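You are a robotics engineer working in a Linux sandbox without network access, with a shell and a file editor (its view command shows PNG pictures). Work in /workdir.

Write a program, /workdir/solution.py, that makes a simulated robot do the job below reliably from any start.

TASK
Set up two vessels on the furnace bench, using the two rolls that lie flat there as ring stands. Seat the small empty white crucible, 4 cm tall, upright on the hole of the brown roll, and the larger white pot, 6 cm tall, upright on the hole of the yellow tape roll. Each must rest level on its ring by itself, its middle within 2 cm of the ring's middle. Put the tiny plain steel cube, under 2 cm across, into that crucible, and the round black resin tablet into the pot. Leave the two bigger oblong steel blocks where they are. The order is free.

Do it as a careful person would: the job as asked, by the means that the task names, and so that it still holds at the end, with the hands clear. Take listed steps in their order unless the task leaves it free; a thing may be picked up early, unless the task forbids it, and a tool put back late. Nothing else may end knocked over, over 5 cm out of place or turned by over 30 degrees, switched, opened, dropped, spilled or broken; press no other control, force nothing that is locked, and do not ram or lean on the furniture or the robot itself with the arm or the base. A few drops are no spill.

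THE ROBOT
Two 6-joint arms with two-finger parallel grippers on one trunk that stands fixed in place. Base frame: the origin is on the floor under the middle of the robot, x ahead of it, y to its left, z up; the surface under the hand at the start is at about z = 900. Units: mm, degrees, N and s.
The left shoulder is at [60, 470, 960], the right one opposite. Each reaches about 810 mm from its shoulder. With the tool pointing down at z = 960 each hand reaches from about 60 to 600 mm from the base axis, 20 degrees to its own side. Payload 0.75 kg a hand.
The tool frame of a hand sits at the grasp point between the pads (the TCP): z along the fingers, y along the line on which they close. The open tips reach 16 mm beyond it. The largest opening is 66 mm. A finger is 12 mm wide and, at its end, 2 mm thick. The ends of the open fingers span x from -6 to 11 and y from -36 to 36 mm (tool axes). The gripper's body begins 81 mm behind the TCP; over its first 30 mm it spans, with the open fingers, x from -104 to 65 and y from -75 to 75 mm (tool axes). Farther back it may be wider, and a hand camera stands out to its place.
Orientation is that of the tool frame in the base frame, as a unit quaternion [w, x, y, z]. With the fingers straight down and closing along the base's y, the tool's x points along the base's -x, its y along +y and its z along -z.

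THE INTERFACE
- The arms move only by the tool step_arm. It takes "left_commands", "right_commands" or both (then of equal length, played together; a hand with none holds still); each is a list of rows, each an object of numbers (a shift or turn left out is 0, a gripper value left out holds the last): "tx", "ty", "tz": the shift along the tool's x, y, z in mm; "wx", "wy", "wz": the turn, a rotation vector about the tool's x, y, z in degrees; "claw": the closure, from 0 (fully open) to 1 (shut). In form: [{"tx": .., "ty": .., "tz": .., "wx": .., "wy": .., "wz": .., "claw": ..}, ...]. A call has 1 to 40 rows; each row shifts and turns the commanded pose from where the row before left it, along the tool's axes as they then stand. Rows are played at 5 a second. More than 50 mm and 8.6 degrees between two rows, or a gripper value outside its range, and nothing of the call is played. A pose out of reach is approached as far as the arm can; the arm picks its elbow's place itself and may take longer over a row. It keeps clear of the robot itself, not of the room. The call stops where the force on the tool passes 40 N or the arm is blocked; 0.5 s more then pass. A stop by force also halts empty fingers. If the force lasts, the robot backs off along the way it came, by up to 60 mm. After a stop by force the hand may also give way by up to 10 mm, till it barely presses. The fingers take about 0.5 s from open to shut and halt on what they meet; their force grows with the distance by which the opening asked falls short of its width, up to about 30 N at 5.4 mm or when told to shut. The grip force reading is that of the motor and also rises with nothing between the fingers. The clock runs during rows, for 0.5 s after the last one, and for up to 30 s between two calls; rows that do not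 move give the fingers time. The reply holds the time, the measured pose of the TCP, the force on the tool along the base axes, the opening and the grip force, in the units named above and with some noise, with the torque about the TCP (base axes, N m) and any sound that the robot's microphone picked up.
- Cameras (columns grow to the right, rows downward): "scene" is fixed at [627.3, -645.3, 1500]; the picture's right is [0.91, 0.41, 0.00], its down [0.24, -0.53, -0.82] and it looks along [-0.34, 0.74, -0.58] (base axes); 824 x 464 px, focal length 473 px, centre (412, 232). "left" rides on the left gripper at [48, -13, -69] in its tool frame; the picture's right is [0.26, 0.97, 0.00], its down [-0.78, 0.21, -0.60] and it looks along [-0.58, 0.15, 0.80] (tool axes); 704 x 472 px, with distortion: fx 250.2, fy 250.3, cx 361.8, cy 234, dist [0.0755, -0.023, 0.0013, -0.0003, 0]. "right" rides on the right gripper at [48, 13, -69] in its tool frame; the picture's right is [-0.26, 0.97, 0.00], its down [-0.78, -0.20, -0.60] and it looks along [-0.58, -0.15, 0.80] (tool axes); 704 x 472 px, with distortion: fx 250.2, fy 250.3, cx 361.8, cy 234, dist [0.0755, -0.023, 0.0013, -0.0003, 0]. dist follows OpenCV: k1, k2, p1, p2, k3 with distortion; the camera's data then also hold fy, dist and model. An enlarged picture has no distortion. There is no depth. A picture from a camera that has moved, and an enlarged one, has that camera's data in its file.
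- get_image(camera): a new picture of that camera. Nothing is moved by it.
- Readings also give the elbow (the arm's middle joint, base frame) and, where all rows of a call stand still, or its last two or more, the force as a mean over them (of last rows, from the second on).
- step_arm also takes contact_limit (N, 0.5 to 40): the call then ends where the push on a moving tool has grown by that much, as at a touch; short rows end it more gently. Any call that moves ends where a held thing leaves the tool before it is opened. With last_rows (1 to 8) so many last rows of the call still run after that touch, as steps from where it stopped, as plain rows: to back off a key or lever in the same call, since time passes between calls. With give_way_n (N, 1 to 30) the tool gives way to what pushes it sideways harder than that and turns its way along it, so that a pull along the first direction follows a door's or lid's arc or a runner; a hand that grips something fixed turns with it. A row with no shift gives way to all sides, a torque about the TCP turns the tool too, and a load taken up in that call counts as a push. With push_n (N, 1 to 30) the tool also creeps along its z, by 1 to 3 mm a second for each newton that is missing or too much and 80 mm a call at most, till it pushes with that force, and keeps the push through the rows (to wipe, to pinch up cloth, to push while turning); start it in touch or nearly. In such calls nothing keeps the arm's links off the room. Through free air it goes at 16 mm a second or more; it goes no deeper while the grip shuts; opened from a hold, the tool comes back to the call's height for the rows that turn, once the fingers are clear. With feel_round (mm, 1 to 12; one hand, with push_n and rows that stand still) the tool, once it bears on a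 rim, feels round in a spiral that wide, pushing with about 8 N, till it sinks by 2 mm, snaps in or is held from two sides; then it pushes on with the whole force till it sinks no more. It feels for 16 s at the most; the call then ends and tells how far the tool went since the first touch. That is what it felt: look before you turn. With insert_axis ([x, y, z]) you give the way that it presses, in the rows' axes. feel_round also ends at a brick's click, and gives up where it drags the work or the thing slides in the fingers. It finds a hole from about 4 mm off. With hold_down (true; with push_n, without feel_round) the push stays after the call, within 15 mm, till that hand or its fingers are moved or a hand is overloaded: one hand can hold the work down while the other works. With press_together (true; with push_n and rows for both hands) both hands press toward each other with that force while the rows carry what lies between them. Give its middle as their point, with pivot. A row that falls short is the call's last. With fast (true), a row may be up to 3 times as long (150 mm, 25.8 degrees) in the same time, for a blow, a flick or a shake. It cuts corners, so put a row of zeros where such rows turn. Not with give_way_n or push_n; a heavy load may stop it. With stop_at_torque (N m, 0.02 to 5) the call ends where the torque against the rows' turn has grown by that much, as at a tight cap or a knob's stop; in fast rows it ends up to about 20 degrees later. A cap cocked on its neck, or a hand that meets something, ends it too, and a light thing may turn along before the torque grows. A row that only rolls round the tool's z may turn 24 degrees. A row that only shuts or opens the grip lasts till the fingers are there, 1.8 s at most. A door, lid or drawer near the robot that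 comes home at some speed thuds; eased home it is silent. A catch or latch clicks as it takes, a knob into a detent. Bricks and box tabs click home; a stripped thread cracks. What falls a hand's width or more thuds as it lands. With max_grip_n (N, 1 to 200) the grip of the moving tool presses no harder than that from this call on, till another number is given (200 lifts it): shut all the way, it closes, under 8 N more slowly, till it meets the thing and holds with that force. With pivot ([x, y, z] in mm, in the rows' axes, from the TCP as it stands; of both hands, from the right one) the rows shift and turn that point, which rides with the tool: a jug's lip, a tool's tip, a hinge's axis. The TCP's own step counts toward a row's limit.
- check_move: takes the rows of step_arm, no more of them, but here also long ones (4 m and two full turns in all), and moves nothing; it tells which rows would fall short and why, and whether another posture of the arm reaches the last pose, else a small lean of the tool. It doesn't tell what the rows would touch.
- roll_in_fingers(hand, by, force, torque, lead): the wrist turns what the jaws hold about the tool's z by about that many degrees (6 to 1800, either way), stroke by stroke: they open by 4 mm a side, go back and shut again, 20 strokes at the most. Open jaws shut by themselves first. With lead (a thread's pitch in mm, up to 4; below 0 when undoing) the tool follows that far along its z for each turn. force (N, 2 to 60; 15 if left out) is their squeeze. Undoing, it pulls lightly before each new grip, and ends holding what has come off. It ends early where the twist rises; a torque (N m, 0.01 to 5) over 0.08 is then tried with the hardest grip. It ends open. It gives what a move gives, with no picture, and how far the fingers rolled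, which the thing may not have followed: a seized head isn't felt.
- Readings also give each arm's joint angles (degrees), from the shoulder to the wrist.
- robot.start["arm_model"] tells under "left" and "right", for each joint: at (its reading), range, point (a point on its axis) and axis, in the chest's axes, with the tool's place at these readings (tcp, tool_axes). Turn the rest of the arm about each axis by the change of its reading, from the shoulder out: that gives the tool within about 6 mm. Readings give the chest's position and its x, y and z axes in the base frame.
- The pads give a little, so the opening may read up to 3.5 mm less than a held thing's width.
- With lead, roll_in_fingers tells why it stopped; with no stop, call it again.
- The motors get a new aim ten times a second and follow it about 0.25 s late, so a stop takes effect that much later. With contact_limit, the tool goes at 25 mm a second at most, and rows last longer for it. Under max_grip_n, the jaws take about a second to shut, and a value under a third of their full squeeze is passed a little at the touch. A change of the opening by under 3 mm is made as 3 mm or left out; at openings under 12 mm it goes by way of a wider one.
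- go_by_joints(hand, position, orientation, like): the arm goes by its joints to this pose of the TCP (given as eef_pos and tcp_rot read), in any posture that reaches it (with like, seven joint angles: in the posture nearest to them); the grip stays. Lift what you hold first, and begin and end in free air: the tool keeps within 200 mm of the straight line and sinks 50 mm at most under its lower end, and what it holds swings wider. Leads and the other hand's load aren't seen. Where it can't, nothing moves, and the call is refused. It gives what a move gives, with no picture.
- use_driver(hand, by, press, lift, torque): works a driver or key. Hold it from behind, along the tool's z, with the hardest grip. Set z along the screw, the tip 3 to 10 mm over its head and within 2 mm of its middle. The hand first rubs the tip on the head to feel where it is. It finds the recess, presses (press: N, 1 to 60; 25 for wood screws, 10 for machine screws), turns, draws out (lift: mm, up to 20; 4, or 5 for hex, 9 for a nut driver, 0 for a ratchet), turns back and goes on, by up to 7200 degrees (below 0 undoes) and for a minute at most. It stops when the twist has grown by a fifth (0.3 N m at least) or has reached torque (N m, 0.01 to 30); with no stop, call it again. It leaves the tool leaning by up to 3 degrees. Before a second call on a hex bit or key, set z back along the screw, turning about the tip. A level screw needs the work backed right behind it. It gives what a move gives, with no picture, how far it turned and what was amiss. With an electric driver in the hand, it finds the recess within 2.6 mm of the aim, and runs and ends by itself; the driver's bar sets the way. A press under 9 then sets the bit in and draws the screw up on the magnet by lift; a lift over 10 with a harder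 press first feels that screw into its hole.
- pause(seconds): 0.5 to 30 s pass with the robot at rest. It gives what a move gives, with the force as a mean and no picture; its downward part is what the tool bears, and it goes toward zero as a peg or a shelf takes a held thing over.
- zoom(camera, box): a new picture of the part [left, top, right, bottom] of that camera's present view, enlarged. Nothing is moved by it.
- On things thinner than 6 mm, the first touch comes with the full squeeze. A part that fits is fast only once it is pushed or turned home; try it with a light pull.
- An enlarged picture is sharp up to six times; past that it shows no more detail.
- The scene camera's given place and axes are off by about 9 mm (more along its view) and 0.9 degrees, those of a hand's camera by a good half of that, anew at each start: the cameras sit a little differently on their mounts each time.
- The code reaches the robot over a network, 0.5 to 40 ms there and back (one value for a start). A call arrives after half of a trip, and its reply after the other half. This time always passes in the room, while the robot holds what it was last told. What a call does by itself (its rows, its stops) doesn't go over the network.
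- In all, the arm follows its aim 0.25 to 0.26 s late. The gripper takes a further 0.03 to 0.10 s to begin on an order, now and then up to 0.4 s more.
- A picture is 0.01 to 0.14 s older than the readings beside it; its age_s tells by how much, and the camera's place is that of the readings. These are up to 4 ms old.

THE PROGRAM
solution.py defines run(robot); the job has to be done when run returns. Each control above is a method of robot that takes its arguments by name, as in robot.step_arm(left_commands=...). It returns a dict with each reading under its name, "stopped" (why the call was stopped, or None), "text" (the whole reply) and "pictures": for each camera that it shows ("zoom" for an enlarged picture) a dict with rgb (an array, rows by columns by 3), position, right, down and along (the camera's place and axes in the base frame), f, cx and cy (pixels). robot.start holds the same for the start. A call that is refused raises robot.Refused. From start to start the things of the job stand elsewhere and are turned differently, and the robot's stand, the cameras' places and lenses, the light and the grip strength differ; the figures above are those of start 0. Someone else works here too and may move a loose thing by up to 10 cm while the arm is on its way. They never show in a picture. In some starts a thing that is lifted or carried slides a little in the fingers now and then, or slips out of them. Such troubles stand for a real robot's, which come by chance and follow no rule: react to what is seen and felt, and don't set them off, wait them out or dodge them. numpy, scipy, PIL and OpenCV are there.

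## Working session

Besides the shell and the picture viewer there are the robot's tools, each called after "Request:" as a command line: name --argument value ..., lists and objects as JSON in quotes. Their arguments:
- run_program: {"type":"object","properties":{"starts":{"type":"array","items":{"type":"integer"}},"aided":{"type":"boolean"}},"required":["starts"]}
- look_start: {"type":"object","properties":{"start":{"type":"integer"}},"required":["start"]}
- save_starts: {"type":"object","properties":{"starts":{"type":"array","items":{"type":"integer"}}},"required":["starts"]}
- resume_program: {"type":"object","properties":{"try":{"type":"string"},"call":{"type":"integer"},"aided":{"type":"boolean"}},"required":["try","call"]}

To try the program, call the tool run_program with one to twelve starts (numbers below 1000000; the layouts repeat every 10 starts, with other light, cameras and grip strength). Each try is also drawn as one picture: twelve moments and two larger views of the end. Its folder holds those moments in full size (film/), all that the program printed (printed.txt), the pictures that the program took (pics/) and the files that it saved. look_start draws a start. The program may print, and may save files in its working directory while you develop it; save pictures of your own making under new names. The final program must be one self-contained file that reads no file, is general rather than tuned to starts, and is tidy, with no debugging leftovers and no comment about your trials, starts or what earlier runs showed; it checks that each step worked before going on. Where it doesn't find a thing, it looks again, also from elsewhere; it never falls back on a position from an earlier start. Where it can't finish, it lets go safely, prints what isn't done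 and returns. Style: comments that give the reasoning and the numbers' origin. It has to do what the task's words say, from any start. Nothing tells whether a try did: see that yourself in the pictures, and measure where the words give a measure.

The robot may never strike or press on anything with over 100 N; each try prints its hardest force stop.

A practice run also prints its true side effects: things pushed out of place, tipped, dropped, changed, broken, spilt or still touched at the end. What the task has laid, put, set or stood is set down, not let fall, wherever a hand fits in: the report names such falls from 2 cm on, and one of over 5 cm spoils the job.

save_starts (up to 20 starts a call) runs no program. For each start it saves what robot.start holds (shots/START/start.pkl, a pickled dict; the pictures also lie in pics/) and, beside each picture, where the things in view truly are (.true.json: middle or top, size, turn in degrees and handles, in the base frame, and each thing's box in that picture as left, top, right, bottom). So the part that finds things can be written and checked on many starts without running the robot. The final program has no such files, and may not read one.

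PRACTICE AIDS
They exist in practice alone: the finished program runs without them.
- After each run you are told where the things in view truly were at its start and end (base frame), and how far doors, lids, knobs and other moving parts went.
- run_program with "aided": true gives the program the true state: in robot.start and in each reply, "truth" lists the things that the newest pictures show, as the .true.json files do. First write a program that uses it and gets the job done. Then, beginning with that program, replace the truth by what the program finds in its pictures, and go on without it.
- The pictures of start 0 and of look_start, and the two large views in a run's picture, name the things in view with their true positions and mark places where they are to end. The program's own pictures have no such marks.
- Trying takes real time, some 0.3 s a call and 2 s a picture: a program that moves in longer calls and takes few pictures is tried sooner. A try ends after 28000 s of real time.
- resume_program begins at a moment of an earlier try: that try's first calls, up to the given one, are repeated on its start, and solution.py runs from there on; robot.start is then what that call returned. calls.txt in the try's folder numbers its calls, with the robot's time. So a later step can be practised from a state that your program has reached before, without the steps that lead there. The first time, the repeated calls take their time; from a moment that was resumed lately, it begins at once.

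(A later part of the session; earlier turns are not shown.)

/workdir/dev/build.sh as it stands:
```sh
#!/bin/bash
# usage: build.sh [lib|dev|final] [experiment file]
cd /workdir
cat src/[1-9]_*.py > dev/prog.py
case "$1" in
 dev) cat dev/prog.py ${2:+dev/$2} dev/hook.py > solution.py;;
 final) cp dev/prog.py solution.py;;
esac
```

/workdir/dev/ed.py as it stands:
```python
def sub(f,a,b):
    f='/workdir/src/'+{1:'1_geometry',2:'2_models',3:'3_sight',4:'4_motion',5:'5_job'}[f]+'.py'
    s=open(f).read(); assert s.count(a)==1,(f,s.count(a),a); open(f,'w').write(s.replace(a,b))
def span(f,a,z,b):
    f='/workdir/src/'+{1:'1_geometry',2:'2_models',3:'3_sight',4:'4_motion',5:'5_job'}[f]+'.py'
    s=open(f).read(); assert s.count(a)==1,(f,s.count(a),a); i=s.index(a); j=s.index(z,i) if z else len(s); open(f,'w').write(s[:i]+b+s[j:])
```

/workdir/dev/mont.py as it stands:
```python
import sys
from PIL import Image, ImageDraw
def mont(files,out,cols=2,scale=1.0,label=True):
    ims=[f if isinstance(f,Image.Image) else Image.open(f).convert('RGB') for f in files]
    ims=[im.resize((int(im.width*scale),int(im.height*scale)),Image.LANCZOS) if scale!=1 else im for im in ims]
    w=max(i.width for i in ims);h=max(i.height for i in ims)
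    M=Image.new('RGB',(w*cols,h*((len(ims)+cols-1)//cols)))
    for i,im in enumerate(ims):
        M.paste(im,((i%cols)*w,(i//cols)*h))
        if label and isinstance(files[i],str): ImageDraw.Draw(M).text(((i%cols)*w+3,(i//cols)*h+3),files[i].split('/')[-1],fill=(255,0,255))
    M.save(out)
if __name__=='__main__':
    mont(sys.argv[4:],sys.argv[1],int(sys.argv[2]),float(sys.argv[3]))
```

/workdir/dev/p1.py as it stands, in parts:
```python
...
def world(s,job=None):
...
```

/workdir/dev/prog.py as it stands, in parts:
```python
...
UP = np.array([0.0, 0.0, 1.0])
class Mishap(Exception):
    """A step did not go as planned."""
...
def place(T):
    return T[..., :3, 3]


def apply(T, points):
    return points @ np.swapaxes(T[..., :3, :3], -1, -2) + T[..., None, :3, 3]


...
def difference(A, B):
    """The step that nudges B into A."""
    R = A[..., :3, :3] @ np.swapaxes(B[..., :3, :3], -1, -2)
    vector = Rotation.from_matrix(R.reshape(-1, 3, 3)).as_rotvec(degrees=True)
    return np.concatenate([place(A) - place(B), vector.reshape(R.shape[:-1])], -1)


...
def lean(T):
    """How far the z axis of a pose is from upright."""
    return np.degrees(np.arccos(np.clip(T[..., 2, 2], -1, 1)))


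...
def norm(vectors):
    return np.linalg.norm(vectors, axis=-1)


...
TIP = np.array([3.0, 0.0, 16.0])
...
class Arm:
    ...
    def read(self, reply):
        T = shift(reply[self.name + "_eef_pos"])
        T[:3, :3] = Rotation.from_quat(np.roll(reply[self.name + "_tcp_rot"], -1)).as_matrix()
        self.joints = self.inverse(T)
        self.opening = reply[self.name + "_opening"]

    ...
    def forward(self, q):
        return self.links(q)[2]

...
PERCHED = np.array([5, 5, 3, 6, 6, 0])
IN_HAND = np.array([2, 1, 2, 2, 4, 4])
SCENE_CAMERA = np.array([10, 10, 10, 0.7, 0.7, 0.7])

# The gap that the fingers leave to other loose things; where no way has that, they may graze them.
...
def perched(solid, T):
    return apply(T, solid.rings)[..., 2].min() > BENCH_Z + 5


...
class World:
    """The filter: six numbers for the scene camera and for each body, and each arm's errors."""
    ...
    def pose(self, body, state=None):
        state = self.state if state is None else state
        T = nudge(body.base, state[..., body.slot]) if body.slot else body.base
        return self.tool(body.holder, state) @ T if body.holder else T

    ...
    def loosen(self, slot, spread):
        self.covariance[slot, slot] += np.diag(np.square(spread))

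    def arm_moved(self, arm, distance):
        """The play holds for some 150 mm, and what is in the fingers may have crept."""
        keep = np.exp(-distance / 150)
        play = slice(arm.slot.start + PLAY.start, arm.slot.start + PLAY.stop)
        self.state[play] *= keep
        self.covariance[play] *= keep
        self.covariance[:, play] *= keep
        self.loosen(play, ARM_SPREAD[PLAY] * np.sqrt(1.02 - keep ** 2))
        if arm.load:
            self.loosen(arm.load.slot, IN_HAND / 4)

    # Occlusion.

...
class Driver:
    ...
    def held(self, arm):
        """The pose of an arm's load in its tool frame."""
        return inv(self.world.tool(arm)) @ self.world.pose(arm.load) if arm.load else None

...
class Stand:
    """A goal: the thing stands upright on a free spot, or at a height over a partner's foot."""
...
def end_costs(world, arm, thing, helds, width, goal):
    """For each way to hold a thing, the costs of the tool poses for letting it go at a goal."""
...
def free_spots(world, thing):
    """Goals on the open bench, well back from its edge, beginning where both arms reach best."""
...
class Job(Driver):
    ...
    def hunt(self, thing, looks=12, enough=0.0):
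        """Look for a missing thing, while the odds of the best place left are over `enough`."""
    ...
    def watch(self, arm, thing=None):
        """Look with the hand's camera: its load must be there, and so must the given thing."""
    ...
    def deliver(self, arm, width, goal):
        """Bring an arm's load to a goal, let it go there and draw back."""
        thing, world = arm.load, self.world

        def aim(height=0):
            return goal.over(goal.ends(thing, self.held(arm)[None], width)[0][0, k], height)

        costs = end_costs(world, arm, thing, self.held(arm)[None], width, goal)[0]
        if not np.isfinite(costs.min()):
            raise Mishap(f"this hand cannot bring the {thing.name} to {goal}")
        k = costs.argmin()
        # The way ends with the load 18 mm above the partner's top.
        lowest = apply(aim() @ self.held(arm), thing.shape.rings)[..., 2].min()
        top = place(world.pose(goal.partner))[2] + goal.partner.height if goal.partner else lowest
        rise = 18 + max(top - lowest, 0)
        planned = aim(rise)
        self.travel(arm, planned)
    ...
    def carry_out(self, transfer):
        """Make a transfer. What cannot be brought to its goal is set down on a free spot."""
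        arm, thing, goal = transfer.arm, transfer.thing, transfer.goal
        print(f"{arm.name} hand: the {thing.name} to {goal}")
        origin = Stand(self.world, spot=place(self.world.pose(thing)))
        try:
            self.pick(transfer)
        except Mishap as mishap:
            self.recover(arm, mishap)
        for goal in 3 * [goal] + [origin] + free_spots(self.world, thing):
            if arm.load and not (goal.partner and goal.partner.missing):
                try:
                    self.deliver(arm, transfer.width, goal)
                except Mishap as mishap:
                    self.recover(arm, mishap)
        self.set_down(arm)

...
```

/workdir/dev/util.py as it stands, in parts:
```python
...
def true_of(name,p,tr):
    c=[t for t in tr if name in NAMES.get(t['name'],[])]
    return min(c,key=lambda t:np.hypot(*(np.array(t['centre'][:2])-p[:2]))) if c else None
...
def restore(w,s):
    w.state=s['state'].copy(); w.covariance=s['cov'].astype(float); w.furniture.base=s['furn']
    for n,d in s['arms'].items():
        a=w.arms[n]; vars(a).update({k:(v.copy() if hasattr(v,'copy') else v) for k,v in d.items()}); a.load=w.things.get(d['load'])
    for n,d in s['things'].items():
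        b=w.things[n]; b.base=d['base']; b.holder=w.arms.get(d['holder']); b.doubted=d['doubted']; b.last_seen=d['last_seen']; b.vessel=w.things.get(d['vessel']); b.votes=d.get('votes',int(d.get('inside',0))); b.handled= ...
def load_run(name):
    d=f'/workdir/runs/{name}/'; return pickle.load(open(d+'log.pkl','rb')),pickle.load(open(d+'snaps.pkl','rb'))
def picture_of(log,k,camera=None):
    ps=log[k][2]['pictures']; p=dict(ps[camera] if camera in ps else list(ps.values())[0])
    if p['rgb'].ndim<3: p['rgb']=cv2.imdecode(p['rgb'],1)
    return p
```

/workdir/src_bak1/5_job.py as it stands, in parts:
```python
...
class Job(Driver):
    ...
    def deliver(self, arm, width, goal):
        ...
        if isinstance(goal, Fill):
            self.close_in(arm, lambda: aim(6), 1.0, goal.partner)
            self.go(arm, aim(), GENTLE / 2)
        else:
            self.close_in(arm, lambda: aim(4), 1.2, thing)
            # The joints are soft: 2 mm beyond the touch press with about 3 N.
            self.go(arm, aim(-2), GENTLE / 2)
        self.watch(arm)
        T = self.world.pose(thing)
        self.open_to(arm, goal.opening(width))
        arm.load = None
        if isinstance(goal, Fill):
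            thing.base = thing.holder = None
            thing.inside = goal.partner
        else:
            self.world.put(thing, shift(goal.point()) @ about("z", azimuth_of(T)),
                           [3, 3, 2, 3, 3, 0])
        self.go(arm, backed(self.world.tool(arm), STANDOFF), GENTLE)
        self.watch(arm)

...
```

```bash
cd /workdir; export OMP_NUM_THREADS=1 OPENBLAS_NUM_THREADS=1; python3 - <<'E'
import sys; sys.path.insert(0,'dev')
from ed import *
sub(5,'''        costs = end_costs(world, arm, thing, self.held(arm)[None], width, goal)[0]
''','''        if goal.partner and not self.hunt(goal.partner, looks=0):
            raise Mishap(f"the {goal.partner.name} is not where it was")
        costs = end_costs(world, arm, thing, self.held(arm)[None], width, goal)[0]
''')
sub(5,'''        origin = Stand(self.world, spot=place(self.world.pose(thing)))
''','''        T = self.world.pose(thing)
        stood = lean(T) < 10 and not perched(thing.shape, T)
        origin = [Stand(self.world, spot=place(T))] if stood else []
''')
sub(5,'''        for goal in 3 * [goal] + [origin] + free_spots(self.world, thing):
            if arm.load and not (goal.partner and goal.partner.missing):
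''','''        for goal in 3 * [goal] + origin + free_spots(self.world, thing):
            if arm.load:
''')
sub(3,'''    def arm_moved(self, arm, distance):
''','''    def let_swing(self, load, angle):
        """What is held turns easily about the line between the fingertips."""
        way = np.r_[np.cross([0, np.radians(angle), 0], place(load.base) - TIP), 0, angle, 0]
        self.covariance[load.slot, load.slot] += np.outer(way, way)

    def arm_moved(self, arm, distance):
''')
sub(3,'''            self.loosen(arm.load.slot, IN_HAND / 4)
''','''            self.loosen(arm.load.slot, IN_HAND / 4)
            self.let_swing(arm.load, SWING)
''')
sub(3,'''IN_HAND = np.array([2, 1, 2, 2, 4, 4])
''','''IN_HAND = np.array([2, 1, 2, 2, 4, 4])
SWING = 2.0
''')
E
dev/build.sh lib; cd dev; cat > k8.py <<'E'
from util import *
import prog as P, glob, os
from prog import *
from multiprocessing import Pool
ANG=[float(a) for a in sys.argv[1].split(',')]
def one(run):
    log,snaps=load_run(run); out=[]
    R=type('R',(),{'start':log[0][2]}); j=P.Job(R); w=j.world; w.furniture.count=1
    holds=[]; cur=None
    for s in snaps:
        ld=[(n,a['load']) for n,a in s[2]['arms'].items() if a['load']]
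        if ld and s[1]==ld[0][0]:
            if cur and cur[0]==ld[0] and all(kw.get('max_grip_n') is None for _,kw,_ in log[cur[1][-1][0]:s[0]]): cur[1].append(s)
            else: cur=(ld[0],[s]); holds.append(cur)
        elif not ld: cur=None
    for (an,name),ss in holds:
        arm,b=w.arms[an],w.things[name]; res={}
        for ang in ANG:
            P.SWING=ang; restore(w,ss[0][2]); w.let_swing(b,ang); ks={s[0] for s in ss}
            for k in range(ss[0][0],ss[-1][0]+1):
                n,kw,r=log[k]
                if n=='step_arm':
                    before=arm.forward(arm.joints)
                    for e in w.arms.values(): e.read(r)
                    st=difference(arm.forward(arm.joints),before); w.arm_moved(arm,norm(st[:3])+3*norm(st[3:]))
                elif k in ks:
                    j.robot=type('R',(),{'get_image':staticmethod(lambda camera:{'pictures':{camera:picture_of(log,k,camera)}})})
                    if arm.opening<0.6*arm.gripped: break
                    sup=[]; up=World.update
                    def upd(s,v,bs):
                        o=up(s,v,bs); sup.extend(x.support for x in o if x.body is b); return o
                    World.update=upd
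                    try: j.watch(arm)
                    finally: World.update=up
                    t=true_of(name,place(w.pose(b)),r.get('truth',[]))
                    if t:
                        c=apply(w.pose(b),(b.height/2*UP)[None])[0]
                        res.setdefault(k,[run,k,name,t['tilt'],t['centre']]).append((float(lean(w.pose(b))),sup[-1] if sup else 0,c))
        out+=[v for v in res.values() if len(v)==5+len(ANG)]
    return out
if __name__=='__main__':
    runs=sorted(os.path.basename(d) for p in sys.argv[2:] for d in glob.glob('/workdir/runs/'+p))
    with Pool(os.cpu_count()) as p: res=sum(p.map(one,runs,1),[])
    pickle.dump(res,open('/tmp/k8.pkl','wb'))
    for name in('crucible','pot','tablet','cube'):
        rs=[r for r in res if r[2]==name and (r[3]<30 or name=='crucible')]
        for i,a in enumerate(ANG):
            e=np.array([abs(r[5+i][0]-r[3]) for r in rs]); d=np.array([norm(r[5+i][2]-r[5][2]) for r in rs])
            if len(e): print(name,a,len(e),'lean err mean %.2f p90 %.1f p98 %.1f n>3: %d'%(e.mean(),np.percentile(e,90),np.percentile(e,98),(e>3).sum()),'support %.3f'%np.mean([r[5+i][1] for r in rs]),'dpos p90 %.2f max %.1f'%(np.percentile(d,90),d.max()))
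    for r in res:
        if r[2] in('crucible','pot') and max(abs(x[0]-r[3]) for x in r[5:])>3.5: print(r[:4],['%.1f/%.2f'%x[:2] for x in r[5:]])
E
nproc; time python3 k8.py 0,2,4 '020_*' '021_start6*'
```

```text
1
crucible 0.0 176 lean err mean 4.45 p90 4.2 p98 53.1 n>3: 23 support 0.720 dpos p90 0.00 max 0.0
crucible 2.0 176 lean err mean 3.02 p90 2.7 p98 34.7 n>3: 14 support 0.729 dpos p90 1.34 max 8.8
crucible 4.0 176 lean err mean 2.67 p90 2.5 p98 32.9 n>3: 9 support 0.730 dpos p90 1.68 max 10.6
pot 0.0 53 lean err mean 0.65 p90 1.2 p98 1.7 n>3: 0 support 0.819 dpos p90 0.00 max 0.0
pot 2.0 53 lean err mean 0.63 p90 1.2 p98 1.5 n>3: 0 support 0.827 dpos p90 0.46 max 1.3
pot 4.0 53 lean err mean 1.05 p90 2.7 p98 4.9 n>3: 3 support 0.775 dpos p90 1.58 max 14.8
tablet 0.0 37 lean err mean 1.15 p90 2.1 p98 2.4 n>3: 0 support 0.722 dpos p90 0.00 max 0.0
tablet 2.0 37 lean err mean 1.25 p90 2.1 p98 2.5 n>3: 0 support 0.738 dpos p90 0.28 max 0.8
tablet 4.0 37 lean err mean 1.49 p90 2.2 p98 4.7 n>3: 1 support 0.743 dpos p90 0.35 max 2.0
cube 0.0 41 lean err mean 2.18 p90 3.6 p98 4.7 n>3: 17 support 0.834 dpos p90 0.00 max 0.0
cube 2.0 41 lean err mean 2.27 p90 3.7 p98 4.7 n>3: 17 support 0.834 dpos p90 0.19 max 0.7
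cube 4.0 41 lean err mean 2.54 p90 4.2 p98 5.4 n>3: 21 support 0.837 dpos p90 0.76 max 2.4
['020_start55', 39, 'crucible', 0] ['3.7/0.63', '1.3/0.74', '1.4/0.74']
['020_start55', 43, 'crucible', 4] ['0.4/0.66', '5.6/0.81', '3.4/0.88']
['020_start55', 45, 'crucible', 4] ['0.2/0.58', '3.8/0.81', '3.8/0.83']
['020_start56', 100, 'pot', 0] ['0.2/0.89', '0.2/0.88', '5.4/0.38']
['020_start56', 102, 'pot', 0] ['0.2/0.90', '0.2/0.90', '4.9/0.37']
['020_start56', 104, 'pot', 0] ['0.2/0.90', '0.2/0.90', '4.6/0.37']
['020_start58', 77, 'crucible', 7] ['0.2/0.50', '6.6/0.83', '6.8/0.86']
['020_start58', 80, 'crucible', 12] ['3.4/0.44', '10.4/0.82', '11.4/0.79']
['020_start58', 82, 'crucible', 61] ['9.3/0.52', '13.4/0.52', '19.8/0.41']
['020_start58', 83, 'crucible', 61] ['9.2/0.59', '13.1/0.57', '19.7/0.43']
['020_start58', 85, 'crucible', 61] ['8.7/0.57', '26.3/0.55', '27.9/0.46']
['020_start58', 86, 'crucible', 61] ['8.3/0.58', '26.3/0.55', '28.1/0.46']
['020_start58', 87, 'crucible', 61] ['8.0/0.57', '26.3/0.52', '28.2/0.45']
['020_start58', 88, 'crucible', 61] ['7.7/0.58', '26.3/0.53', '28.2/0.44']
['020_start58', 89, 'crucible', 61] ['7.7/0.58', '26.3/0.54', '28.2/0.44']
['020_start58', 90, 'crucible', 61] ['7.5/0.61', '26.4/0.54', '28.3/0.44']
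['020_start58', 91, 'crucible', 61] ['7.3/0.57', '26.4/0.53', '28.3/0.45']
['021_start65', 94, 'crucible', 10] ['3.0/0.41', '3.3/0.41', '11.2/0.66']
['021_start65', 95, 'crucible', 10] ['13.6/0.64', '1.5/0.46', '11.2/0.66']
['021_start65', 97, 'crucible', 15] ['15.8/0.62', '1.3/0.42', '15.0/0.74']
['021_start65', 100, 'crucible', 31] ['1.0/0.49', '32.6/0.69', '32.3/0.68']
['021_start65', 102, 'crucible', 28] ['0.4/0.60', '29.9/0.58', '29.4/0.56']
['021_start65', 104, 'crucible', 28] ['1.2/0.57', '29.6/0.55', '29.0/0.55']
['021_start68', 54, 'crucible', 6] ['1.5/0.72', '4.7/0.69', '5.9/0.85']
['021_start68', 58, 'crucible', 7] ['0.4/0.74', '1.9/0.68', '8.9/0.72']
['021_start68', 61, 'crucible', 7] ['1.7/0.75', '3.0/0.71', '8.8/0.61']
real	1m7.423s
user	1m58.666s
sys	0m1.073s
```

```bash
cd /workdir/dev; export OMP_NUM_THREADS=1 OPENBLAS_NUM_THREADS=1; sed -i "s/if r\[2\] in('crucible','pot') and max/if r[3]<40 and r[2] in('crucible','pot') and max/; s/(r\[3\]<30 or name=='crucible')/r[3]<40/; s/os.cpu_count()/2/" k8.py; time python3 k8.py 0,2,3,4 '017_*' '018_*' '019_*' '020_*' '021_*' '016_*' '015_*'
```

```text
Still running in the background as job /tmp/bash_jobs.1000/b7b753ed4867 (pid 8109).
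```

```bash
cat /tmp/bash_jobs.1000/b7b753ed4867/stdout | cut -c1-150 | head -80
```

```text
crucible 0.0 646 lean err mean 1.24 p90 2.0 p98 4.7 n>3: 30 support 0.713 dpos p90 0.00 max 0.0
crucible 2.0 646 lean err mean 1.02 p90 1.9 p98 3.2 n>3: 17 support 0.717 dpos p90 0.63 max 6.7
crucible 3.0 646 lean err mean 0.98 p90 1.8 p98 2.8 n>3: 11 support 0.719 dpos p90 0.78 max 7.1
crucible 4.0 646 lean err mean 1.00 p90 1.9 p98 2.8 n>3: 11 support 0.720 dpos p90 0.91 max 7.2
pot 0.0 157 lean err mean 0.62 p90 1.2 p98 2.6 n>3: 0 support 0.787 dpos p90 0.00 max 0.0
pot 2.0 157 lean err mean 0.63 p90 1.3 p98 2.6 n>3: 0 support 0.792 dpos p90 0.36 max 1.3
pot 3.0 157 lean err mean 0.97 p90 1.5 p98 5.8 n>3: 5 support 0.761 dpos p90 1.00 max 21.5
pot 4.0 157 lean err mean 0.81 p90 1.5 p98 2.9 n>3: 3 support 0.765 dpos p90 1.08 max 21.3
tablet 0.0 118 lean err mean 1.57 p90 2.5 p98 3.6 n>3: 3 support 0.756 dpos p90 0.00 max 0.0
tablet 2.0 118 lean err mean 1.67 p90 2.8 p98 5.2 n>3: 9 support 0.771 dpos p90 0.49 max 1.5
tablet 3.0 118 lean err mean 1.68 p90 2.9 p98 5.8 n>3: 9 support 0.776 dpos p90 0.60 max 1.6
tablet 4.0 118 lean err mean 1.79 p90 2.9 p98 7.7 n>3: 11 support 0.774 dpos p90 0.68 max 2.0
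cube 0.0 152 lean err mean 2.53 p90 3.8 p98 4.9 n>3: 37 support 0.805 dpos p90 0.00 max 0.0
cube 2.0 152 lean err mean 2.82 p90 4.0 p98 5.6 n>3: 49 support 0.803 dpos p90 0.40 max 1.5
cube 3.0 152 lean err mean 3.11 p90 4.7 p98 7.6 n>3: 54 support 0.800 dpos p90 0.60 max 2.6
cube 4.0 152 lean err mean 3.25 p90 4.9 p98 9.7 n>3: 60 support 0.800 dpos p90 0.94 max 2.8
['015_start20', 50, 'crucible', 4] ['10.2/0.61', '7.1/0.40', '14.5/0.74', '15.5/0.76']
['015_start20', 54, 'crucible', 3] ['6.1/0.62', '1.4/0.68', '11.9/0.86', '12.5/0.88']
['015_start27', 57, 'crucible', 6] ['1.1/0.43', '4.6/0.65', '4.7/0.64', '4.7/0.66']
['015_start27', 61, 'crucible', 6] ['1.3/0.64', '1.4/0.62', '1.4/0.61', '1.4/0.63']
['016_start25', 55, 'crucible', 4] ['0.2/0.61', '0.2/0.61', '0.2/0.57', '0.2/0.57']
['016_start25', 185, 'crucible', 2] ['0.1/0.59', '0.1/0.59', '4.1/0.58', '5.7/0.71']
['016_start27', 66, 'crucible', 4] ['0.3/0.60', '0.3/0.58', '5.3/0.67', '5.3/0.67']
['016_start27', 69, 'crucible', 4] ['0.2/0.64', '0.2/0.62', '5.4/0.73', '5.4/0.73']
['019_start44', 162, 'pot', 0] ['0.4/0.74', '0.4/0.76', '6.1/0.38', '0.4/0.76']
['019_start44', 165, 'pot', 0] ['0.2/0.75', '0.2/0.77', '6.7/0.40', '0.3/0.76']
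['020_start55', 39, 'crucible', 0] ['3.7/0.63', '1.3/0.74', '1.3/0.74', '1.4/0.74']
['020_start55', 43, 'crucible', 4] ['0.4/0.66', '5.6/0.81', '3.4/0.88', '3.4/0.88']
['020_start55', 45, 'crucible', 4] ['0.2/0.58', '3.8/0.81', '3.8/0.82', '3.8/0.83']
['020_start56', 100, 'pot', 0] ['0.2/0.89', '0.2/0.88', '4.0/0.29', '5.4/0.38']
['020_start56', 102, 'pot', 0] ['0.2/0.90', '0.2/0.90', '14.7/0.37', '4.9/0.37']
['020_start56', 104, 'pot', 0] ['0.2/0.90', '0.2/0.90', '14.8/0.38', '4.6/0.37']
['020_start58', 77, 'crucible', 7] ['0.2/0.50', '6.6/0.83', '6.9/0.83', '6.8/0.86']
['020_start58', 80, 'crucible', 12] ['3.4/0.44', '10.4/0.82', '12.8/0.82', '11.4/0.79']
['021_start53', 66, 'crucible', 7] ['3.1/0.55', '7.6/0.67', '7.6/0.67', '7.6/0.67']
['021_start53', 68, 'crucible', 4] ['0.0/0.60', '4.8/0.66', '4.8/0.65', '4.8/0.66']
['021_start53', 177, 'crucible', 5] ['1.3/0.59', '1.3/0.56', '1.2/0.68', '1.2/0.67']
['021_start53', 179, 'crucible', 6] ['0.3/0.71', '0.2/0.71', '0.3/0.67', '0.3/0.67']
['021_start53', 181, 'crucible', 6] ['0.2/0.67', '0.2/0.67', '0.2/0.66', '0.2/0.66']
['021_start53', 184, 'crucible', 6] ['0.3/0.58', '0.3/0.57', '0.4/0.58', '0.4/0.57']
['021_start65', 94, 'crucible', 10] ['3.0/0.41', '3.3/0.41', '11.2/0.66', '11.2/0.66']
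['021_start65', 95, 'crucible', 10] ['13.6/0.64', '1.5/0.46', '11.3/0.68', '11.2/0.66']
['021_start65', 97, 'crucible', 15] ['15.8/0.62', '1.3/0.42', '15.0/0.78', '15.0/0.74']
['021_start65', 100, 'crucible', 31] ['1.0/0.49', '32.6/0.69', '32.3/0.66', '32.3/0.68']
['021_start65', 102, 'crucible', 28] ['0.4/0.60', '29.9/0.58', '29.4/0.56', '29.4/0.56']
['021_start65', 104, 'crucible', 28] ['1.2/0.57', '29.6/0.55', '29.0/0.54', '29.0/0.55']
['021_start68', 54, 'crucible', 6] ['1.5/0.72', '4.7/0.69', '1.3/0.77', '5.9/0.85']
['021_start68', 58, 'crucible', 7] ['0.4/0.74', '1.9/0.68', '7.5/0.88', '8.9/0.72']
['021_start68', 61, 'crucible', 7] ['1.7/0.75', '3.0/0.71', '8.7/0.61', '8.8/0.61']
```

```bash
cd /workdir; python3 - <<'E'
import sys; sys.path.insert(0,'dev')
from ed import *
sub(3,'''    def let_swing(self, load, angle):
        """What is held turns easily about the line between the fingertips."""
        way = np.r_[np.cross([0, np.radians(angle), 0], place(load.base) - TIP), 0, angle, 0]
        self.covariance[load.slot, load.slot] += np.outer(way, way)

''','')
sub(3,'''            self.let_swing(arm.load, SWING)
''','''            # Most easily, it swings about the line between the fingertips: by 2 degrees, say.
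            axis = np.array([0.0, 2.0, 0.0])
            swing = np.r_[np.cross(np.radians(axis), place(arm.load.base) - TIP), axis]
            self.covariance[arm.load.slot, arm.load.slot] += np.outer(swing, swing)
''')
sub(3,'''SWING = 2.0
''','')
E
dev/build.sh dev; awk 'length>100' dev/prog.py; python3 -c "import sys; sys.path.insert(0,'dev'); import prog"; grep -n -A22 'def carry_out' dev/prog.py
```

```text
1812:    def carry_out(self, transfer):
1813-        """Make a transfer. What cannot be brought to its goal is set down on a free spot."""
1814-        arm, thing, goal = transfer.arm, transfer.thing, transfer.goal
1815-        print(f"{arm.name} hand: the {thing.name} to {goal}")
1816-        T = self.world.pose(thing)
1817-        stood = lean(T) < 10 and not perched(thing.shape, T)
1818-        origin = [Stand(self.world, spot=place(T))] if stood else []
1819-        try:
1820-            self.pick(transfer)
1821-        except Mishap as mishap:
1822-            self.recover(arm, mishap)
1823-        for goal in 3 * [goal] + origin + free_spots(self.world, thing):
1824-            if arm.load:
1825-                try:
1826-                    self.deliver(arm, transfer.width, goal)
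1827-                except Mishap as mishap:
1828-                    self.recover(arm, mishap)
1829-        self.set_down(arm)
1830-
1831-    def set_down(self, arm):
1832-        """The last resort for a load: lower it onto whatever is below, and let go there."""
1833-        if arm.load:
1834-            thing, T = arm.load, self.world.tool(arm)
```

Request:
run_program --starts '[78,88,98,63,73,75,60,62]' --aided true

```text
start 78: the program ran to its end; ended at 254 s after 158 calls; force stops 0; side effects: none; picture: runs/022_start78/film.png
truly, at the start (base frame, mm): crucible middle [503.0, -239.0, 920.0], turned -175.0 degrees; emery cloth roll middle [630.0, 40.0, 920.0], turned -8.0 degrees; dosing pot middle [497.0, 323.0, 930.0], turned -165.0 degrees; tape roll middle [456.0, 168.0, 925.0], turned 31.0 degrees; steel section middle [379.0, -139.0, 907.0], turned -143.0 degrees; resin tablet middle [399.0, 1.0, 911.0], turned 81.0 degrees; steel test block middle [440.0, -86.0, 908.0], turned -100.0 degrees; steel test block middle [440.0, 64.0, 908.0], turned -80.0 degrees; glued stud pair middle [420.0, 350.0, 938.0], turned 90.0 degrees; curing oven door middle [539.0, 333.0, 1207.0], turned to 0.0 degrees (shut 0.0, open 110.0); glued stud pair middle [430.0, 450.0, 938.0], turned 90.0 degrees; curing oven heat dial middle [535.0, 401.0, 962.0], turned to 0.0 degrees (shut 0.0, open 180.0)
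truly, at the end (base frame, mm): crucible middle [628.0, 38.0, 945.0], turned 124.0 degrees; emery cloth roll middle [628.0, 38.0, 920.0], turned -8.0 degrees; dosing pot middle [458.0, 168.0, 980.0], turned -170.0 degrees; tape roll middle [456.0, 168.0, 925.0], turned 31.0 degrees; glued stud pair middle [430.0, 450.0, 938.0], turned 90.0 degrees; glued stud pair middle [420.0, 350.0, 938.0], turned 90.0 degrees; curing oven power switch middle [535.0, 519.0, 962.0], turned to 0.0 degrees (shut 0.0, open 90.0); curing oven heat dial middle [535.0, 401.0, 962.0], turned to 0.0 degrees (shut 0.0, open 180.0); curing oven door middle [539.0, 333.0, 1207.0], turned to 0.0 degrees (shut 0.0, open 110.0); quench furnace heat switch middle [605.0, -472.0, 966.0], turned to 0.0 degrees (shut 0.0, open 90.0)
truly, parts that move: curing oven door turns from 0 (shut) to 110 (open) degrees: 0 at the start, 0 to 0 on the way, 0 at the end; curing oven heat dial turns from 0 (shut) to 180 (open) degrees: 0 at the start, 0 to 0 on the way, 0 at the end; curing oven power switch turns from 0 (shut) to 90 (open) degrees: 0 at the start, 0 to 0 on the way, 0 at the end; quench furnace drop gate slides from 0 (shut) to 122 (open) mm: 0 at the start, 0 to 0 on the way, 0 at the end; quench furnace lid turns from 0 (shut) to 100 (open) degrees: -0 at the start, -0 to -0 on the way, -0 at the end; quench furnace heat switch turns from 0 (shut) to 90 (open) degrees: 0 at the start, 0 to 0 on the way, 0 at the end
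right hand: the cube to the crucible
from near by, the cube lies otherwise than was thought
right hand: the cube to the crucible
the right arm stopped: stopped in row 5 (right hand): the held thing left t
the cube has slipped out of the fingers
right hand: the cube to the crucible
right hand: the crucible to the brown roll
left hand: the pot to a free spot
right hand: the tablet to the pot
left hand: the pot to the yellow roll
a thing has moved
left hand: the pot to the yellow roll
Both vessels are seated and filled.
calls 159 real 550 cpu 50

start 88: the program ran to its end; ended at 272 s after 181 calls; force stops 0; side effects: none; picture: runs/022_start88/film.png
truly, at the start (base frame, mm): crucible middle [503.0, -239.0, 920.0], turned -175.0 degrees; emery cloth roll middle [630.0, 40.0, 920.0], turned -8.0 degrees; dosing pot middle [497.0, 323.0, 930.0], turned -165.0 degrees; tape roll middle [456.0, 168.0, 925.0], turned 31.0 degrees; steel section middle [379.0, -139.0, 907.0], turned -143.0 degrees; resin tablet middle [399.0, 1.0, 911.0], turned 81.0 degrees; steel test block middle [440.0, -86.0, 908.0], turned -100.0 degrees; curing oven door middle [539.0, 333.0, 1207.0], turned to 0.0 degrees (shut 0.0, open 110.0); glued stud pair middle [420.0, 350.0, 938.0], turned 90.0 degrees; steel test block middle [440.0, 64.0, 908.0], turned -80.0 degrees; glued stud pair middle [430.0, 450.0, 938.0], turned 90.0 degrees
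truly, at the end (base frame, mm): crucible middle [629.0, 40.0, 945.0], turned 126.0 degrees; emery cloth roll middle [629.0, 40.0, 920.0], turned -8.0 degrees; dosing pot middle [456.0, 169.0, 980.0], turned 145.0 degrees; tape roll middle [456.0, 168.0, 925.0], turned 31.0 degrees; steel section middle [629.0, 40.0, 937.0], turned 171.0 degrees; resin tablet middle [456.0, 165.0, 972.0], turned 98.0 degrees; glued stud pair middle [430.0, 450.0, 938.0], turned 90.0 degrees; glued stud pair middle [420.0, 350.0, 938.0], turned 90.0 degrees; curing oven door middle [539.0, 333.0, 1207.0], turned to 0.0 degrees (shut 0.0, open 110.0); quench furnace heat switch middle [605.0, -472.0, 966.0], turned to 0.0 degrees (shut 0.0, open 90.0)
truly, parts that move: curing oven door turns from 0 (shut) to 110 (open) degrees: 0 at the start, 0 to 0 on the way, 0 at the end; curing oven heat dial turns from 0 (shut) to 180 (open) degrees: -0 at the start, -0 to -0 on the way, -0 at the end; curing oven power switch turns from 0 (shut) to 90 (open) degrees: 0 at the start, 0 to 0 on the way, 0 at the end; quench furnace drop gate slides from 0 (shut) to 122 (open) mm: 0 at the start, 0 to 0 on the way, 0 at the end; quench furnace lid turns from 0 (shut) to 100 (open) degrees: -0 at the start, -0 to -0 on the way, -0 at the end; quench furnace heat switch turns from 0 (shut) to 90 (open) degrees: 0 at the start, 0 to 0 on the way, 0 at the end
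right hand: the cube to the crucible
right hand: the crucible to the brown roll
left hand: the pot to a free spot
right hand: the tablet to the pot
left hand: the pot to the yellow roll
a thing has moved
right hand: the crucible to the brown roll
Both vessels are seated and filled.
calls 182 real 592 cpu 45

start 98: the program ran to its end; ended at 244 s after 162 calls; force stops 1, the hardest at 40 N; side effects: none; picture: runs/022_start98/film.png
truly, at the start (base frame, mm): crucible middle [503.0, -239.0, 920.0], turned -175.0 degrees; emery cloth roll middle [630.0, 40.0, 920.0], turned -8.0 degrees; dosing pot middle [497.0, 323.0, 930.0], turned -165.0 degrees; tape roll middle [456.0, 168.0, 925.0], turned 31.0 degrees; steel section middle [379.0, -139.0, 907.0], turned -143.0 degrees; resin tablet middle [399.0, 1.0, 911.0], turned 81.0 degrees; steel test block middle [440.0, -86.0, 908.0], turned -100.0 degrees; steel test block middle [440.0, 64.0, 908.0], turned -80.0 degrees; glued stud pair middle [420.0, 350.0, 938.0], turned 90.0 degrees; curing oven door middle [539.0, 333.0, 1207.0], turned to 0.0 degrees (shut 0.0, open 110.0); glued stud pair middle [430.0, 450.0, 938.0], turned 90.0 degrees
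truly, at the end (base frame, mm): crucible middle [629.0, 39.0, 945.0], turned 124.0 degrees; emery cloth roll middle [629.0, 39.0, 920.0], turned -8.0 degrees; dosing pot middle [457.0, 167.0, 980.0], turned -166.0 degrees; tape roll middle [456.0, 168.0, 925.0], turned 31.0 degrees; steel section middle [628.0, 38.0, 936.0], turned 168.0 degrees; resin tablet middle [453.0, 170.0, 965.0], turned 99.0 degrees; glued stud pair middle [430.0, 450.0, 938.0], turned 90.0 degrees; glued stud pair middle [420.0, 350.0, 938.0], turned 90.0 degrees; curing oven door middle [539.0, 333.0, 1207.0], turned to 0.0 degrees (shut 0.0, open 110.0); curing oven heat dial middle [535.0, 401.0, 962.0], turned to -0.0 degrees (shut 0.0, open 180.0); quench furnace heat switch middle [605.0, -472.0, 966.0], turned to 0.0 degrees (shut 0.0, open 90.0)
truly, parts that move: curing oven door turns from 0 (shut) to 110 (open) degrees: 0 at the start, 0 to 0 on the way, 0 at the end; curing oven power switch turns from 0 (shut) to 90 (open) degrees: 0 at the start, 0 to 0 on the way, 0 at the end; quench furnace drop gate slides from 0 (shut) to 122 (open) mm: 0 at the start, 0 to 0 on the way, 0 at the end; quench furnace heat switch turns from 0 (shut) to 90 (open) degrees: 0 at the start, 0 to 0 on the way, 0 at the end; quench furnace lid turns from 0 (shut) to 100 (open) degrees: -0 at the start, -0 to -0 on the way, -0 at the end; curing oven heat dial turns from 0 (shut) to 180 (open) degrees: -0 at the start, -0 to -0 on the way, -0 at the end
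right hand: the cube to the crucible
from near by, the cube lies otherwise than was thought
right hand: the cube to the crucible
right hand: the crucible to the brown roll
the right arm stopped: stopped in row 2 (right hand): the force on the tool
left hand: the pot to a free spot
right hand: the tablet to the pot
left hand: the pot to the yellow roll
Both vessels are seated and filled.
calls 163 real 546 cpu 44

start 63: the program ran to its end; ended at 208 s after 135 calls; force stops 0; side effects: none; picture: runs/022_start63/film.png
truly, at the start (base frame, mm): crucible middle [429.0, -288.0, 920.0], turned 62.0 degrees; emery cloth roll middle [621.0, -3.0, 920.0], turned -109.0 degrees; dosing pot middle [424.0, 269.0, 930.0], turned 17.0 degrees; tape roll middle [484.0, 40.0, 925.0], turned 0.0 degrees; steel section middle [541.0, -267.0, 907.0], turned -10.0 degrees; resin tablet middle [415.0, -129.0, 911.0], turned -94.0 degrees; steel test block middle [390.0, -188.0, 908.0], turned -100.0 degrees; steel test block middle [390.0, -38.0, 908.0], turned -80.0 degrees; curing oven door middle [489.0, 333.0, 1207.0], turned to 0.0 degrees (shut 0.0, open 110.0); glued stud pair middle [370.0, 350.0, 938.0], turned 90.0 degrees; quench furnace drop gate middle [688.0, -270.0, 1083.0], slid to 0.0 (shut 0.0, open 122.0); curing oven heat dial middle [485.0, 401.0, 962.0], turned to -0.0 degrees (shut 0.0, open 180.0); glued stud pair middle [380.0, 450.0, 938.0], turned 90.0 degrees; quench pot middle [685.0, -270.0, 968.0], turned 90.0 degrees; quench furnace lid middle [731.0, -270.0, 1166.0], turned to -0.0 degrees (shut 0.0, open 100.0)
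truly, at the end (base frame, mm): crucible middle [622.0, -2.0, 944.0], turned -11.0 degrees; emery cloth roll middle [622.0, -2.0, 920.0], turned -109.0 degrees; dosing pot middle [485.0, 39.0, 980.0], turned -15.0 degrees; tape roll middle [484.0, 40.0, 925.0], turned 0.0 degrees; steel section middle [623.0, -3.0, 939.0], turned 148.0 degrees; glued stud pair middle [380.0, 450.0, 938.0], turned 90.0 degrees; glued stud pair middle [370.0, 350.0, 938.0], turned 90.0 degrees; curing oven door middle [489.0, 333.0, 1207.0], turned to 0.0 degrees (shut 0.0, open 110.0); curing oven power switch middle [485.0, 519.0, 962.0], turned to -0.0 degrees (shut 0.0, open 90.0); curing oven heat dial middle [485.0, 401.0, 962.0], turned to -0.0 degrees (shut 0.0, open 180.0); quench furnace heat switch middle [555.0, -472.0, 966.0], turned to 0.0 degrees (shut 0.0, open 90.0); steel test block middle [390.0, -188.0, 908.0], turned -100.0 degrees
truly, parts that move: curing oven door turns from 0 (shut) to 110 (open) degrees: 0 at the start, 0 to 0 on the way, 0 at the end; quench furnace drop gate slides from 0 (shut) to 122 (open) mm: 0 at the start, 0 to 0 on the way, 0 at the end; curing oven heat dial turns from 0 (shut) to 180 (open) degrees: -0 at the start, -0 to -0 on the way, -0 at the end; quench furnace lid turns from 0 (shut) to 100 (open) degrees: -0 at the start, -0 to -0 on the way, -0 at the end; curing oven power switch turns from 0 (shut) to 90 (open) degrees: -0 at the start, -0 to -0 on the way, -0 at the end; quench furnace heat switch turns from 0 (shut) to 90 (open) degrees: 0 at the start, 0 to 0 on the way, 0 at the end
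right hand: the cube to the crucible
from near by, the cube lies otherwise than was thought
right hand: the cube to the crucible
from near by, the cube lies otherwise than was thought
right hand: the cube to the crucible
right hand: the crucible to the brown roll
left hand: the tablet to the pot
from near by, the tablet lies otherwise than was thought
left hand: the tablet to the pot
left hand: the pot to the yellow roll
Both vessels are seated and filled.
calls 136 real 459 cpu 45

start 73: the program ran to its end; ended at 181 s after 115 calls; force stops 0; side effects: none; picture: runs/022_start73/film.png
truly, at the start (base frame, mm): crucible middle [429.0, -288.0, 920.0], turned 62.0 degrees; emery cloth roll middle [621.0, -3.0, 920.0], turned -109.0 degrees; dosing pot middle [424.0, 269.0, 930.0], turned 17.0 degrees; tape roll middle [484.0, 40.0, 925.0], turned 0.0 degrees; steel section middle [541.0, -267.0, 907.0], turned -10.0 degrees; resin tablet middle [415.0, -129.0, 911.0], turned -94.0 degrees; steel test block middle [390.0, -188.0, 908.0], turned -100.0 degrees; steel test block middle [390.0, -38.0, 908.0], turned -80.0 degrees; curing oven door middle [489.0, 333.0, 1207.0], turned to 0.0 degrees (shut 0.0, open 110.0); glued stud pair middle [370.0, 350.0, 938.0], turned 90.0 degrees; quench furnace drop gate middle [688.0, -270.0, 1083.0], slid to 0.0 (shut 0.0, open 122.0); curing oven heat dial middle [485.0, 401.0, 962.0], turned to 0.0 degrees (shut 0.0, open 180.0); glued stud pair middle [380.0, 450.0, 938.0], turned 90.0 degrees; quench pot middle [685.0, -270.0, 968.0], turned 90.0 degrees; quench furnace lid middle [731.0, -270.0, 1166.0], turned to -0.0 degrees (shut 0.0, open 100.0)
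truly, at the end (base frame, mm): crucible middle [621.0, -4.0, 945.0], turned -3.0 degrees; emery cloth roll middle [621.0, -4.0, 920.0], turned -108.0 degrees; dosing pot middle [483.0, 41.0, 980.0], turned -17.0 degrees; tape roll middle [484.0, 40.0, 925.0], turned 0.0 degrees; glued stud pair middle [380.0, 450.0, 938.0], turned 90.0 degrees; glued stud pair middle [370.0, 350.0, 938.0], turned 90.0 degrees; curing oven door middle [489.0, 333.0, 1207.0], turned to 0.0 degrees (shut 0.0, open 110.0); quench furnace heat switch middle [555.0, -472.0, 966.0], turned to -0.0 degrees (shut 0.0, open 90.0); steel test block middle [390.0, -188.0, 908.0], turned -100.0 degrees
truly, parts that move: curing oven door turns from 0 (shut) to 110 (open) degrees: 0 at the start, 0 to 0 on the way, 0 at the end; quench furnace drop gate slides from 0 (shut) to 122 (open) mm: 0 at the start, 0 to 0 on the way, 0 at the end; curing oven heat dial turns from 0 (shut) to 180 (open) degrees: 0 at the start, 0 to 0 on the way, 0 at the end; quench furnace lid turns from 0 (shut) to 100 (open) degrees: -0 at the start, -0 to -0 on the way, -0 at the end; curing oven power switch turns from 0 (shut) to 90 (open) degrees: 0 at the start, 0 to 0 on the way, 0 at the end; quench furnace heat switch turns from 0 (shut) to 90 (open) degrees: -0 at the start, -0 to -0 on the way, -0 at the end
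right hand: the cube to the crucible
from near by, the cube lies otherwise than was thought
right hand: the cube to the crucible
right hand: the crucible to the brown roll
left hand: the tablet to the pot
left hand: the pot to the yellow roll
Both vessels are seated and filled.
calls 116 real 387 cpu 32

start 75: the program ran to its end; ended at 334 s after 168 calls; force stops 0; side effects: none; picture: runs/022_start75/film.png
truly, at the start (base frame, mm): crucible middle [465.0, -211.0, 920.0], turned -30.0 degrees; emery cloth roll middle [584.0, 34.0, 920.0], turned 83.0 degrees; dosing pot middle [400.0, 307.0, 930.0], turned 91.0 degrees; tape roll middle [345.0, 143.0, 925.0], turned 83.0 degrees; steel section middle [371.0, -150.0, 907.0], turned -164.0 degrees; resin tablet middle [282.0, 10.0, 911.0], turned -15.0 degrees; steel test block middle [389.0, 50.0, 908.0], turned -80.0 degrees; steel test block middle [389.0, -100.0, 908.0], turned -100.0 degrees; curing oven door middle [439.0, 383.0, 1207.0], turned to 0.0 degrees (shut 0.0, open 110.0); glued stud pair middle [320.0, 400.0, 938.0], turned 90.0 degrees; quench furnace drop gate middle [638.0, -220.0, 1083.0], slid to 0.0 (shut 0.0, open 122.0); quench furnace heat switch middle [505.0, -422.0, 966.0], turned to 0.0 degrees (shut 0.0, open 90.0); quench furnace lid middle [681.0, -220.0, 1166.0], turned to -0.0 degrees (shut 0.0, open 100.0); quench pot middle [635.0, -220.0, 968.0], turned 90.0 degrees
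truly, at the end (base frame, mm): crucible middle [583.0, 35.0, 945.0], turned 13.0 degrees; emery cloth roll middle [583.0, 35.0, 920.0], turned 83.0 degrees; dosing pot middle [344.0, 143.0, 980.0], turned 60.0 degrees; tape roll middle [345.0, 143.0, 925.0], turned 83.0 degrees; steel section middle [582.0, 35.0, 937.0], turned -153.0 degrees; resin tablet middle [343.0, 143.0, 965.0], turned -121.0 degrees; glued stud pair middle [330.0, 500.0, 938.0], turned 90.0 degrees; glued stud pair middle [320.0, 400.0, 938.0], turned 90.0 degrees; curing oven door middle [439.0, 383.0, 1207.0], turned to 0.0 degrees (shut 0.0, open 110.0); quench furnace heat switch middle [505.0, -422.0, 966.0], turned to 0.0 degrees (shut 0.0, open 90.0)
truly, parts that move: curing oven door turns from 0 (shut) to 110 (open) degrees: 0 at the start, 0 to 0 on the way, 0 at the end; quench furnace drop gate slides from 0 (shut) to 122 (open) mm: 0 at the start, 0 to 0 on the way, 0 at the end; quench furnace heat switch turns from 0 (shut) to 90 (open) degrees: 0 at the start, 0 to 0 on the way, 0 at the end; quench furnace lid turns from 0 (shut) to 100 (open) degrees: -0 at the start, -0 to -0 on the way, -0 at the end; curing oven heat dial turns from 0 (shut) to 180 (open) degrees: 0 at the start, 0 to 0 on the way, 0 at the end; curing oven power switch turns from 0 (shut) to 90 (open) degrees: 0 at the start, 0 to 0 on the way, 0 at the end
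right hand: the cube to the crucible
from near by, the cube lies otherwise than was thought
right hand: the cube to the crucible
right hand: the crucible to the brown roll
left hand: the crucible to the brown roll
left hand: the pot to the yellow roll
left hand: the tablet to the pot
Both vessels are seated and filled.
calls 169 real 644 cpu 60

start 60: the program ran to its end; ended at 171 s after 115 calls; force stops 0; side effects: none; picture: runs/022_start60/film.png
truly, at the start (base frame, mm): crucible middle [427.0, -158.0, 920.0], turned 56.0 degrees; emery cloth roll middle [548.0, 8.0, 920.0], turned 18.0 degrees; dosing pot middle [382.0, 197.0, 930.0], turned 55.0 degrees; tape roll middle [305.0, 89.0, 925.0], turned -178.0 degrees; steel section middle [456.0, -288.0, 907.0], turned -49.0 degrees; resin tablet middle [419.0, -68.0, 911.0], turned -46.0 degrees; steel test block middle [340.0, -159.0, 908.0], turned -100.0 degrees; steel test block middle [340.0, -9.0, 908.0], turned -80.0 degrees; curing oven door middle [439.0, 383.0, 1207.0], turned to 0.0 degrees (shut 0.0, open 110.0); glued stud pair middle [320.0, 400.0, 938.0], turned 90.0 degrees; quench furnace drop gate middle [638.0, -220.0, 1083.0], slid to 0.0 (shut 0.0, open 122.0); quench furnace lid middle [681.0, -220.0, 1166.0], turned to -0.0 degrees (shut 0.0, open 100.0); quench pot middle [635.0, -220.0, 968.0], turned 90.0 degrees
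truly, at the end (base frame, mm): crucible middle [548.0, 9.0, 945.0], turned 11.0 degrees; emery cloth roll middle [548.0, 8.0, 920.0], turned 18.0 degrees; dosing pot middle [306.0, 85.0, 980.0], turned 24.0 degrees; tape roll middle [306.0, 89.0, 925.0], turned -179.0 degrees; resin tablet middle [301.0, 86.0, 965.0], turned -29.0 degrees; glued stud pair middle [330.0, 500.0, 938.0], turned 90.0 degrees; glued stud pair middle [320.0, 400.0, 938.0], turned 90.0 degrees; curing oven door middle [439.0, 383.0, 1207.0], turned to 0.0 degrees (shut 0.0, open 110.0); quench furnace heat switch middle [505.0, -422.0, 966.0], turned to -0.0 degrees (shut 0.0, open 90.0); steel test block middle [340.0, -159.0, 908.0], turned -100.0 degrees
truly, parts that move: curing oven door turns from 0 (shut) to 110 (open) degrees: 0 at the start, 0 to 0 on the way, 0 at the end; quench furnace drop gate slides from 0 (shut) to 122 (open) mm: 0 at the start, 0 to 0 on the way, 0 at the end; quench furnace lid turns from 0 (shut) to 100 (open) degrees: -0 at the start, -0 to -0 on the way, -0 at the end; curing oven power switch turns from 0 (shut) to 90 (open) degrees: 0 at the start, 0 to 0 on the way, 0 at the end; quench furnace heat switch turns from 0 (shut) to 90 (open) degrees: -0 at the start, -0 to -0 on the way, -0 at the end; curing oven heat dial turns from 0 (shut) to 180 (open) degrees: -0 at the start, -0 to -0 on the way, -0 at the end
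right hand: the cube to the crucible
right hand: the crucible to the brown roll
left hand: the pot to the yellow roll
left hand: the tablet to the pot
Both vessels are seated and filled.
calls 116 real 384 cpu 37

start 62: the program ran to its end; ended at 177 s after 115 calls; force stops 0; side effects: none; picture: runs/022_start62/film.png
truly, at the start (base frame, mm): crucible middle [571.0, -327.0, 920.0], turned -76.0 degrees; emery cloth roll middle [542.0, -131.0, 920.0], turned 179.0 degrees; dosing pot middle [459.0, 187.0, 930.0], turned -82.0 degrees; tape roll middle [481.0, 56.0, 925.0], turned -159.0 degrees; steel section middle [498.0, -340.0, 907.0], turned 90.0 degrees; resin tablet middle [397.0, -132.0, 911.0], turned -61.0 degrees; steel test block middle [440.0, -194.0, 908.0], turned -100.0 degrees; steel test block middle [440.0, -44.0, 908.0], turned -80.0 degrees; curing oven door middle [539.0, 333.0, 1207.0], turned to 0.0 degrees (shut 0.0, open 110.0); glued stud pair middle [420.0, 350.0, 938.0], turned 90.0 degrees; curing oven heat dial middle [535.0, 401.0, 962.0], turned to 0.0 degrees (shut 0.0, open 180.0); glued stud pair middle [430.0, 450.0, 938.0], turned 90.0 degrees
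truly, at the end (base frame, mm): crucible middle [542.0, -131.0, 945.0], turned -80.0 degrees; emery cloth roll middle [542.0, -131.0, 920.0], turned 178.0 degrees; dosing pot middle [484.0, 57.0, 980.0], turned -96.0 degrees; tape roll middle [480.0, 57.0, 925.0], turned -160.0 degrees; steel section middle [541.0, -131.0, 937.0], turned 55.0 degrees; resin tablet middle [480.0, 61.0, 965.0], turned -37.0 degrees; glued stud pair middle [430.0, 450.0, 938.0], turned 90.0 degrees; glued stud pair middle [420.0, 350.0, 938.0], turned 90.0 degrees; curing oven door middle [539.0, 333.0, 1207.0], turned to 0.0 degrees (shut 0.0, open 110.0); steel test block middle [440.0, -194.0, 908.0], turned -100.0 degrees; quench furnace heat switch middle [605.0, -472.0, 966.0], turned to 0.0 degrees (shut 0.0, open 90.0)
truly, parts that move: curing oven door turns from 0 (shut) to 110 (open) degrees: 0 at the start, 0 to 0 on the way, 0 at the end; curing oven heat dial turns from 0 (shut) to 180 (open) degrees: 0 at the start, 0 to 0 on the way, 0 at the end; quench furnace drop gate slides from 0 (shut) to 122 (open) mm: 0 at the start, 0 to 0 on the way, 0 at the end; quench furnace lid turns from 0 (shut) to 100 (open) degrees: -0 at the start, -0 to -0 on the way, -0 at the end; quench furnace heat switch turns from 0 (shut) to 90 (open) degrees: 0 at the start, 0 to 0 on the way, 0 at the end
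right hand: the crucible to the brown roll
the crucible is not where it was
right hand: the cube to the crucible
from near by, the cube lies otherwise than was thought
right hand: the cube to the crucible
right hand: the crucible to the brown roll
left hand: the tablet to the pot
left hand: the pot to the yellow roll
Both vessels are seated and filled.
calls 116 real 428 cpu 43
```

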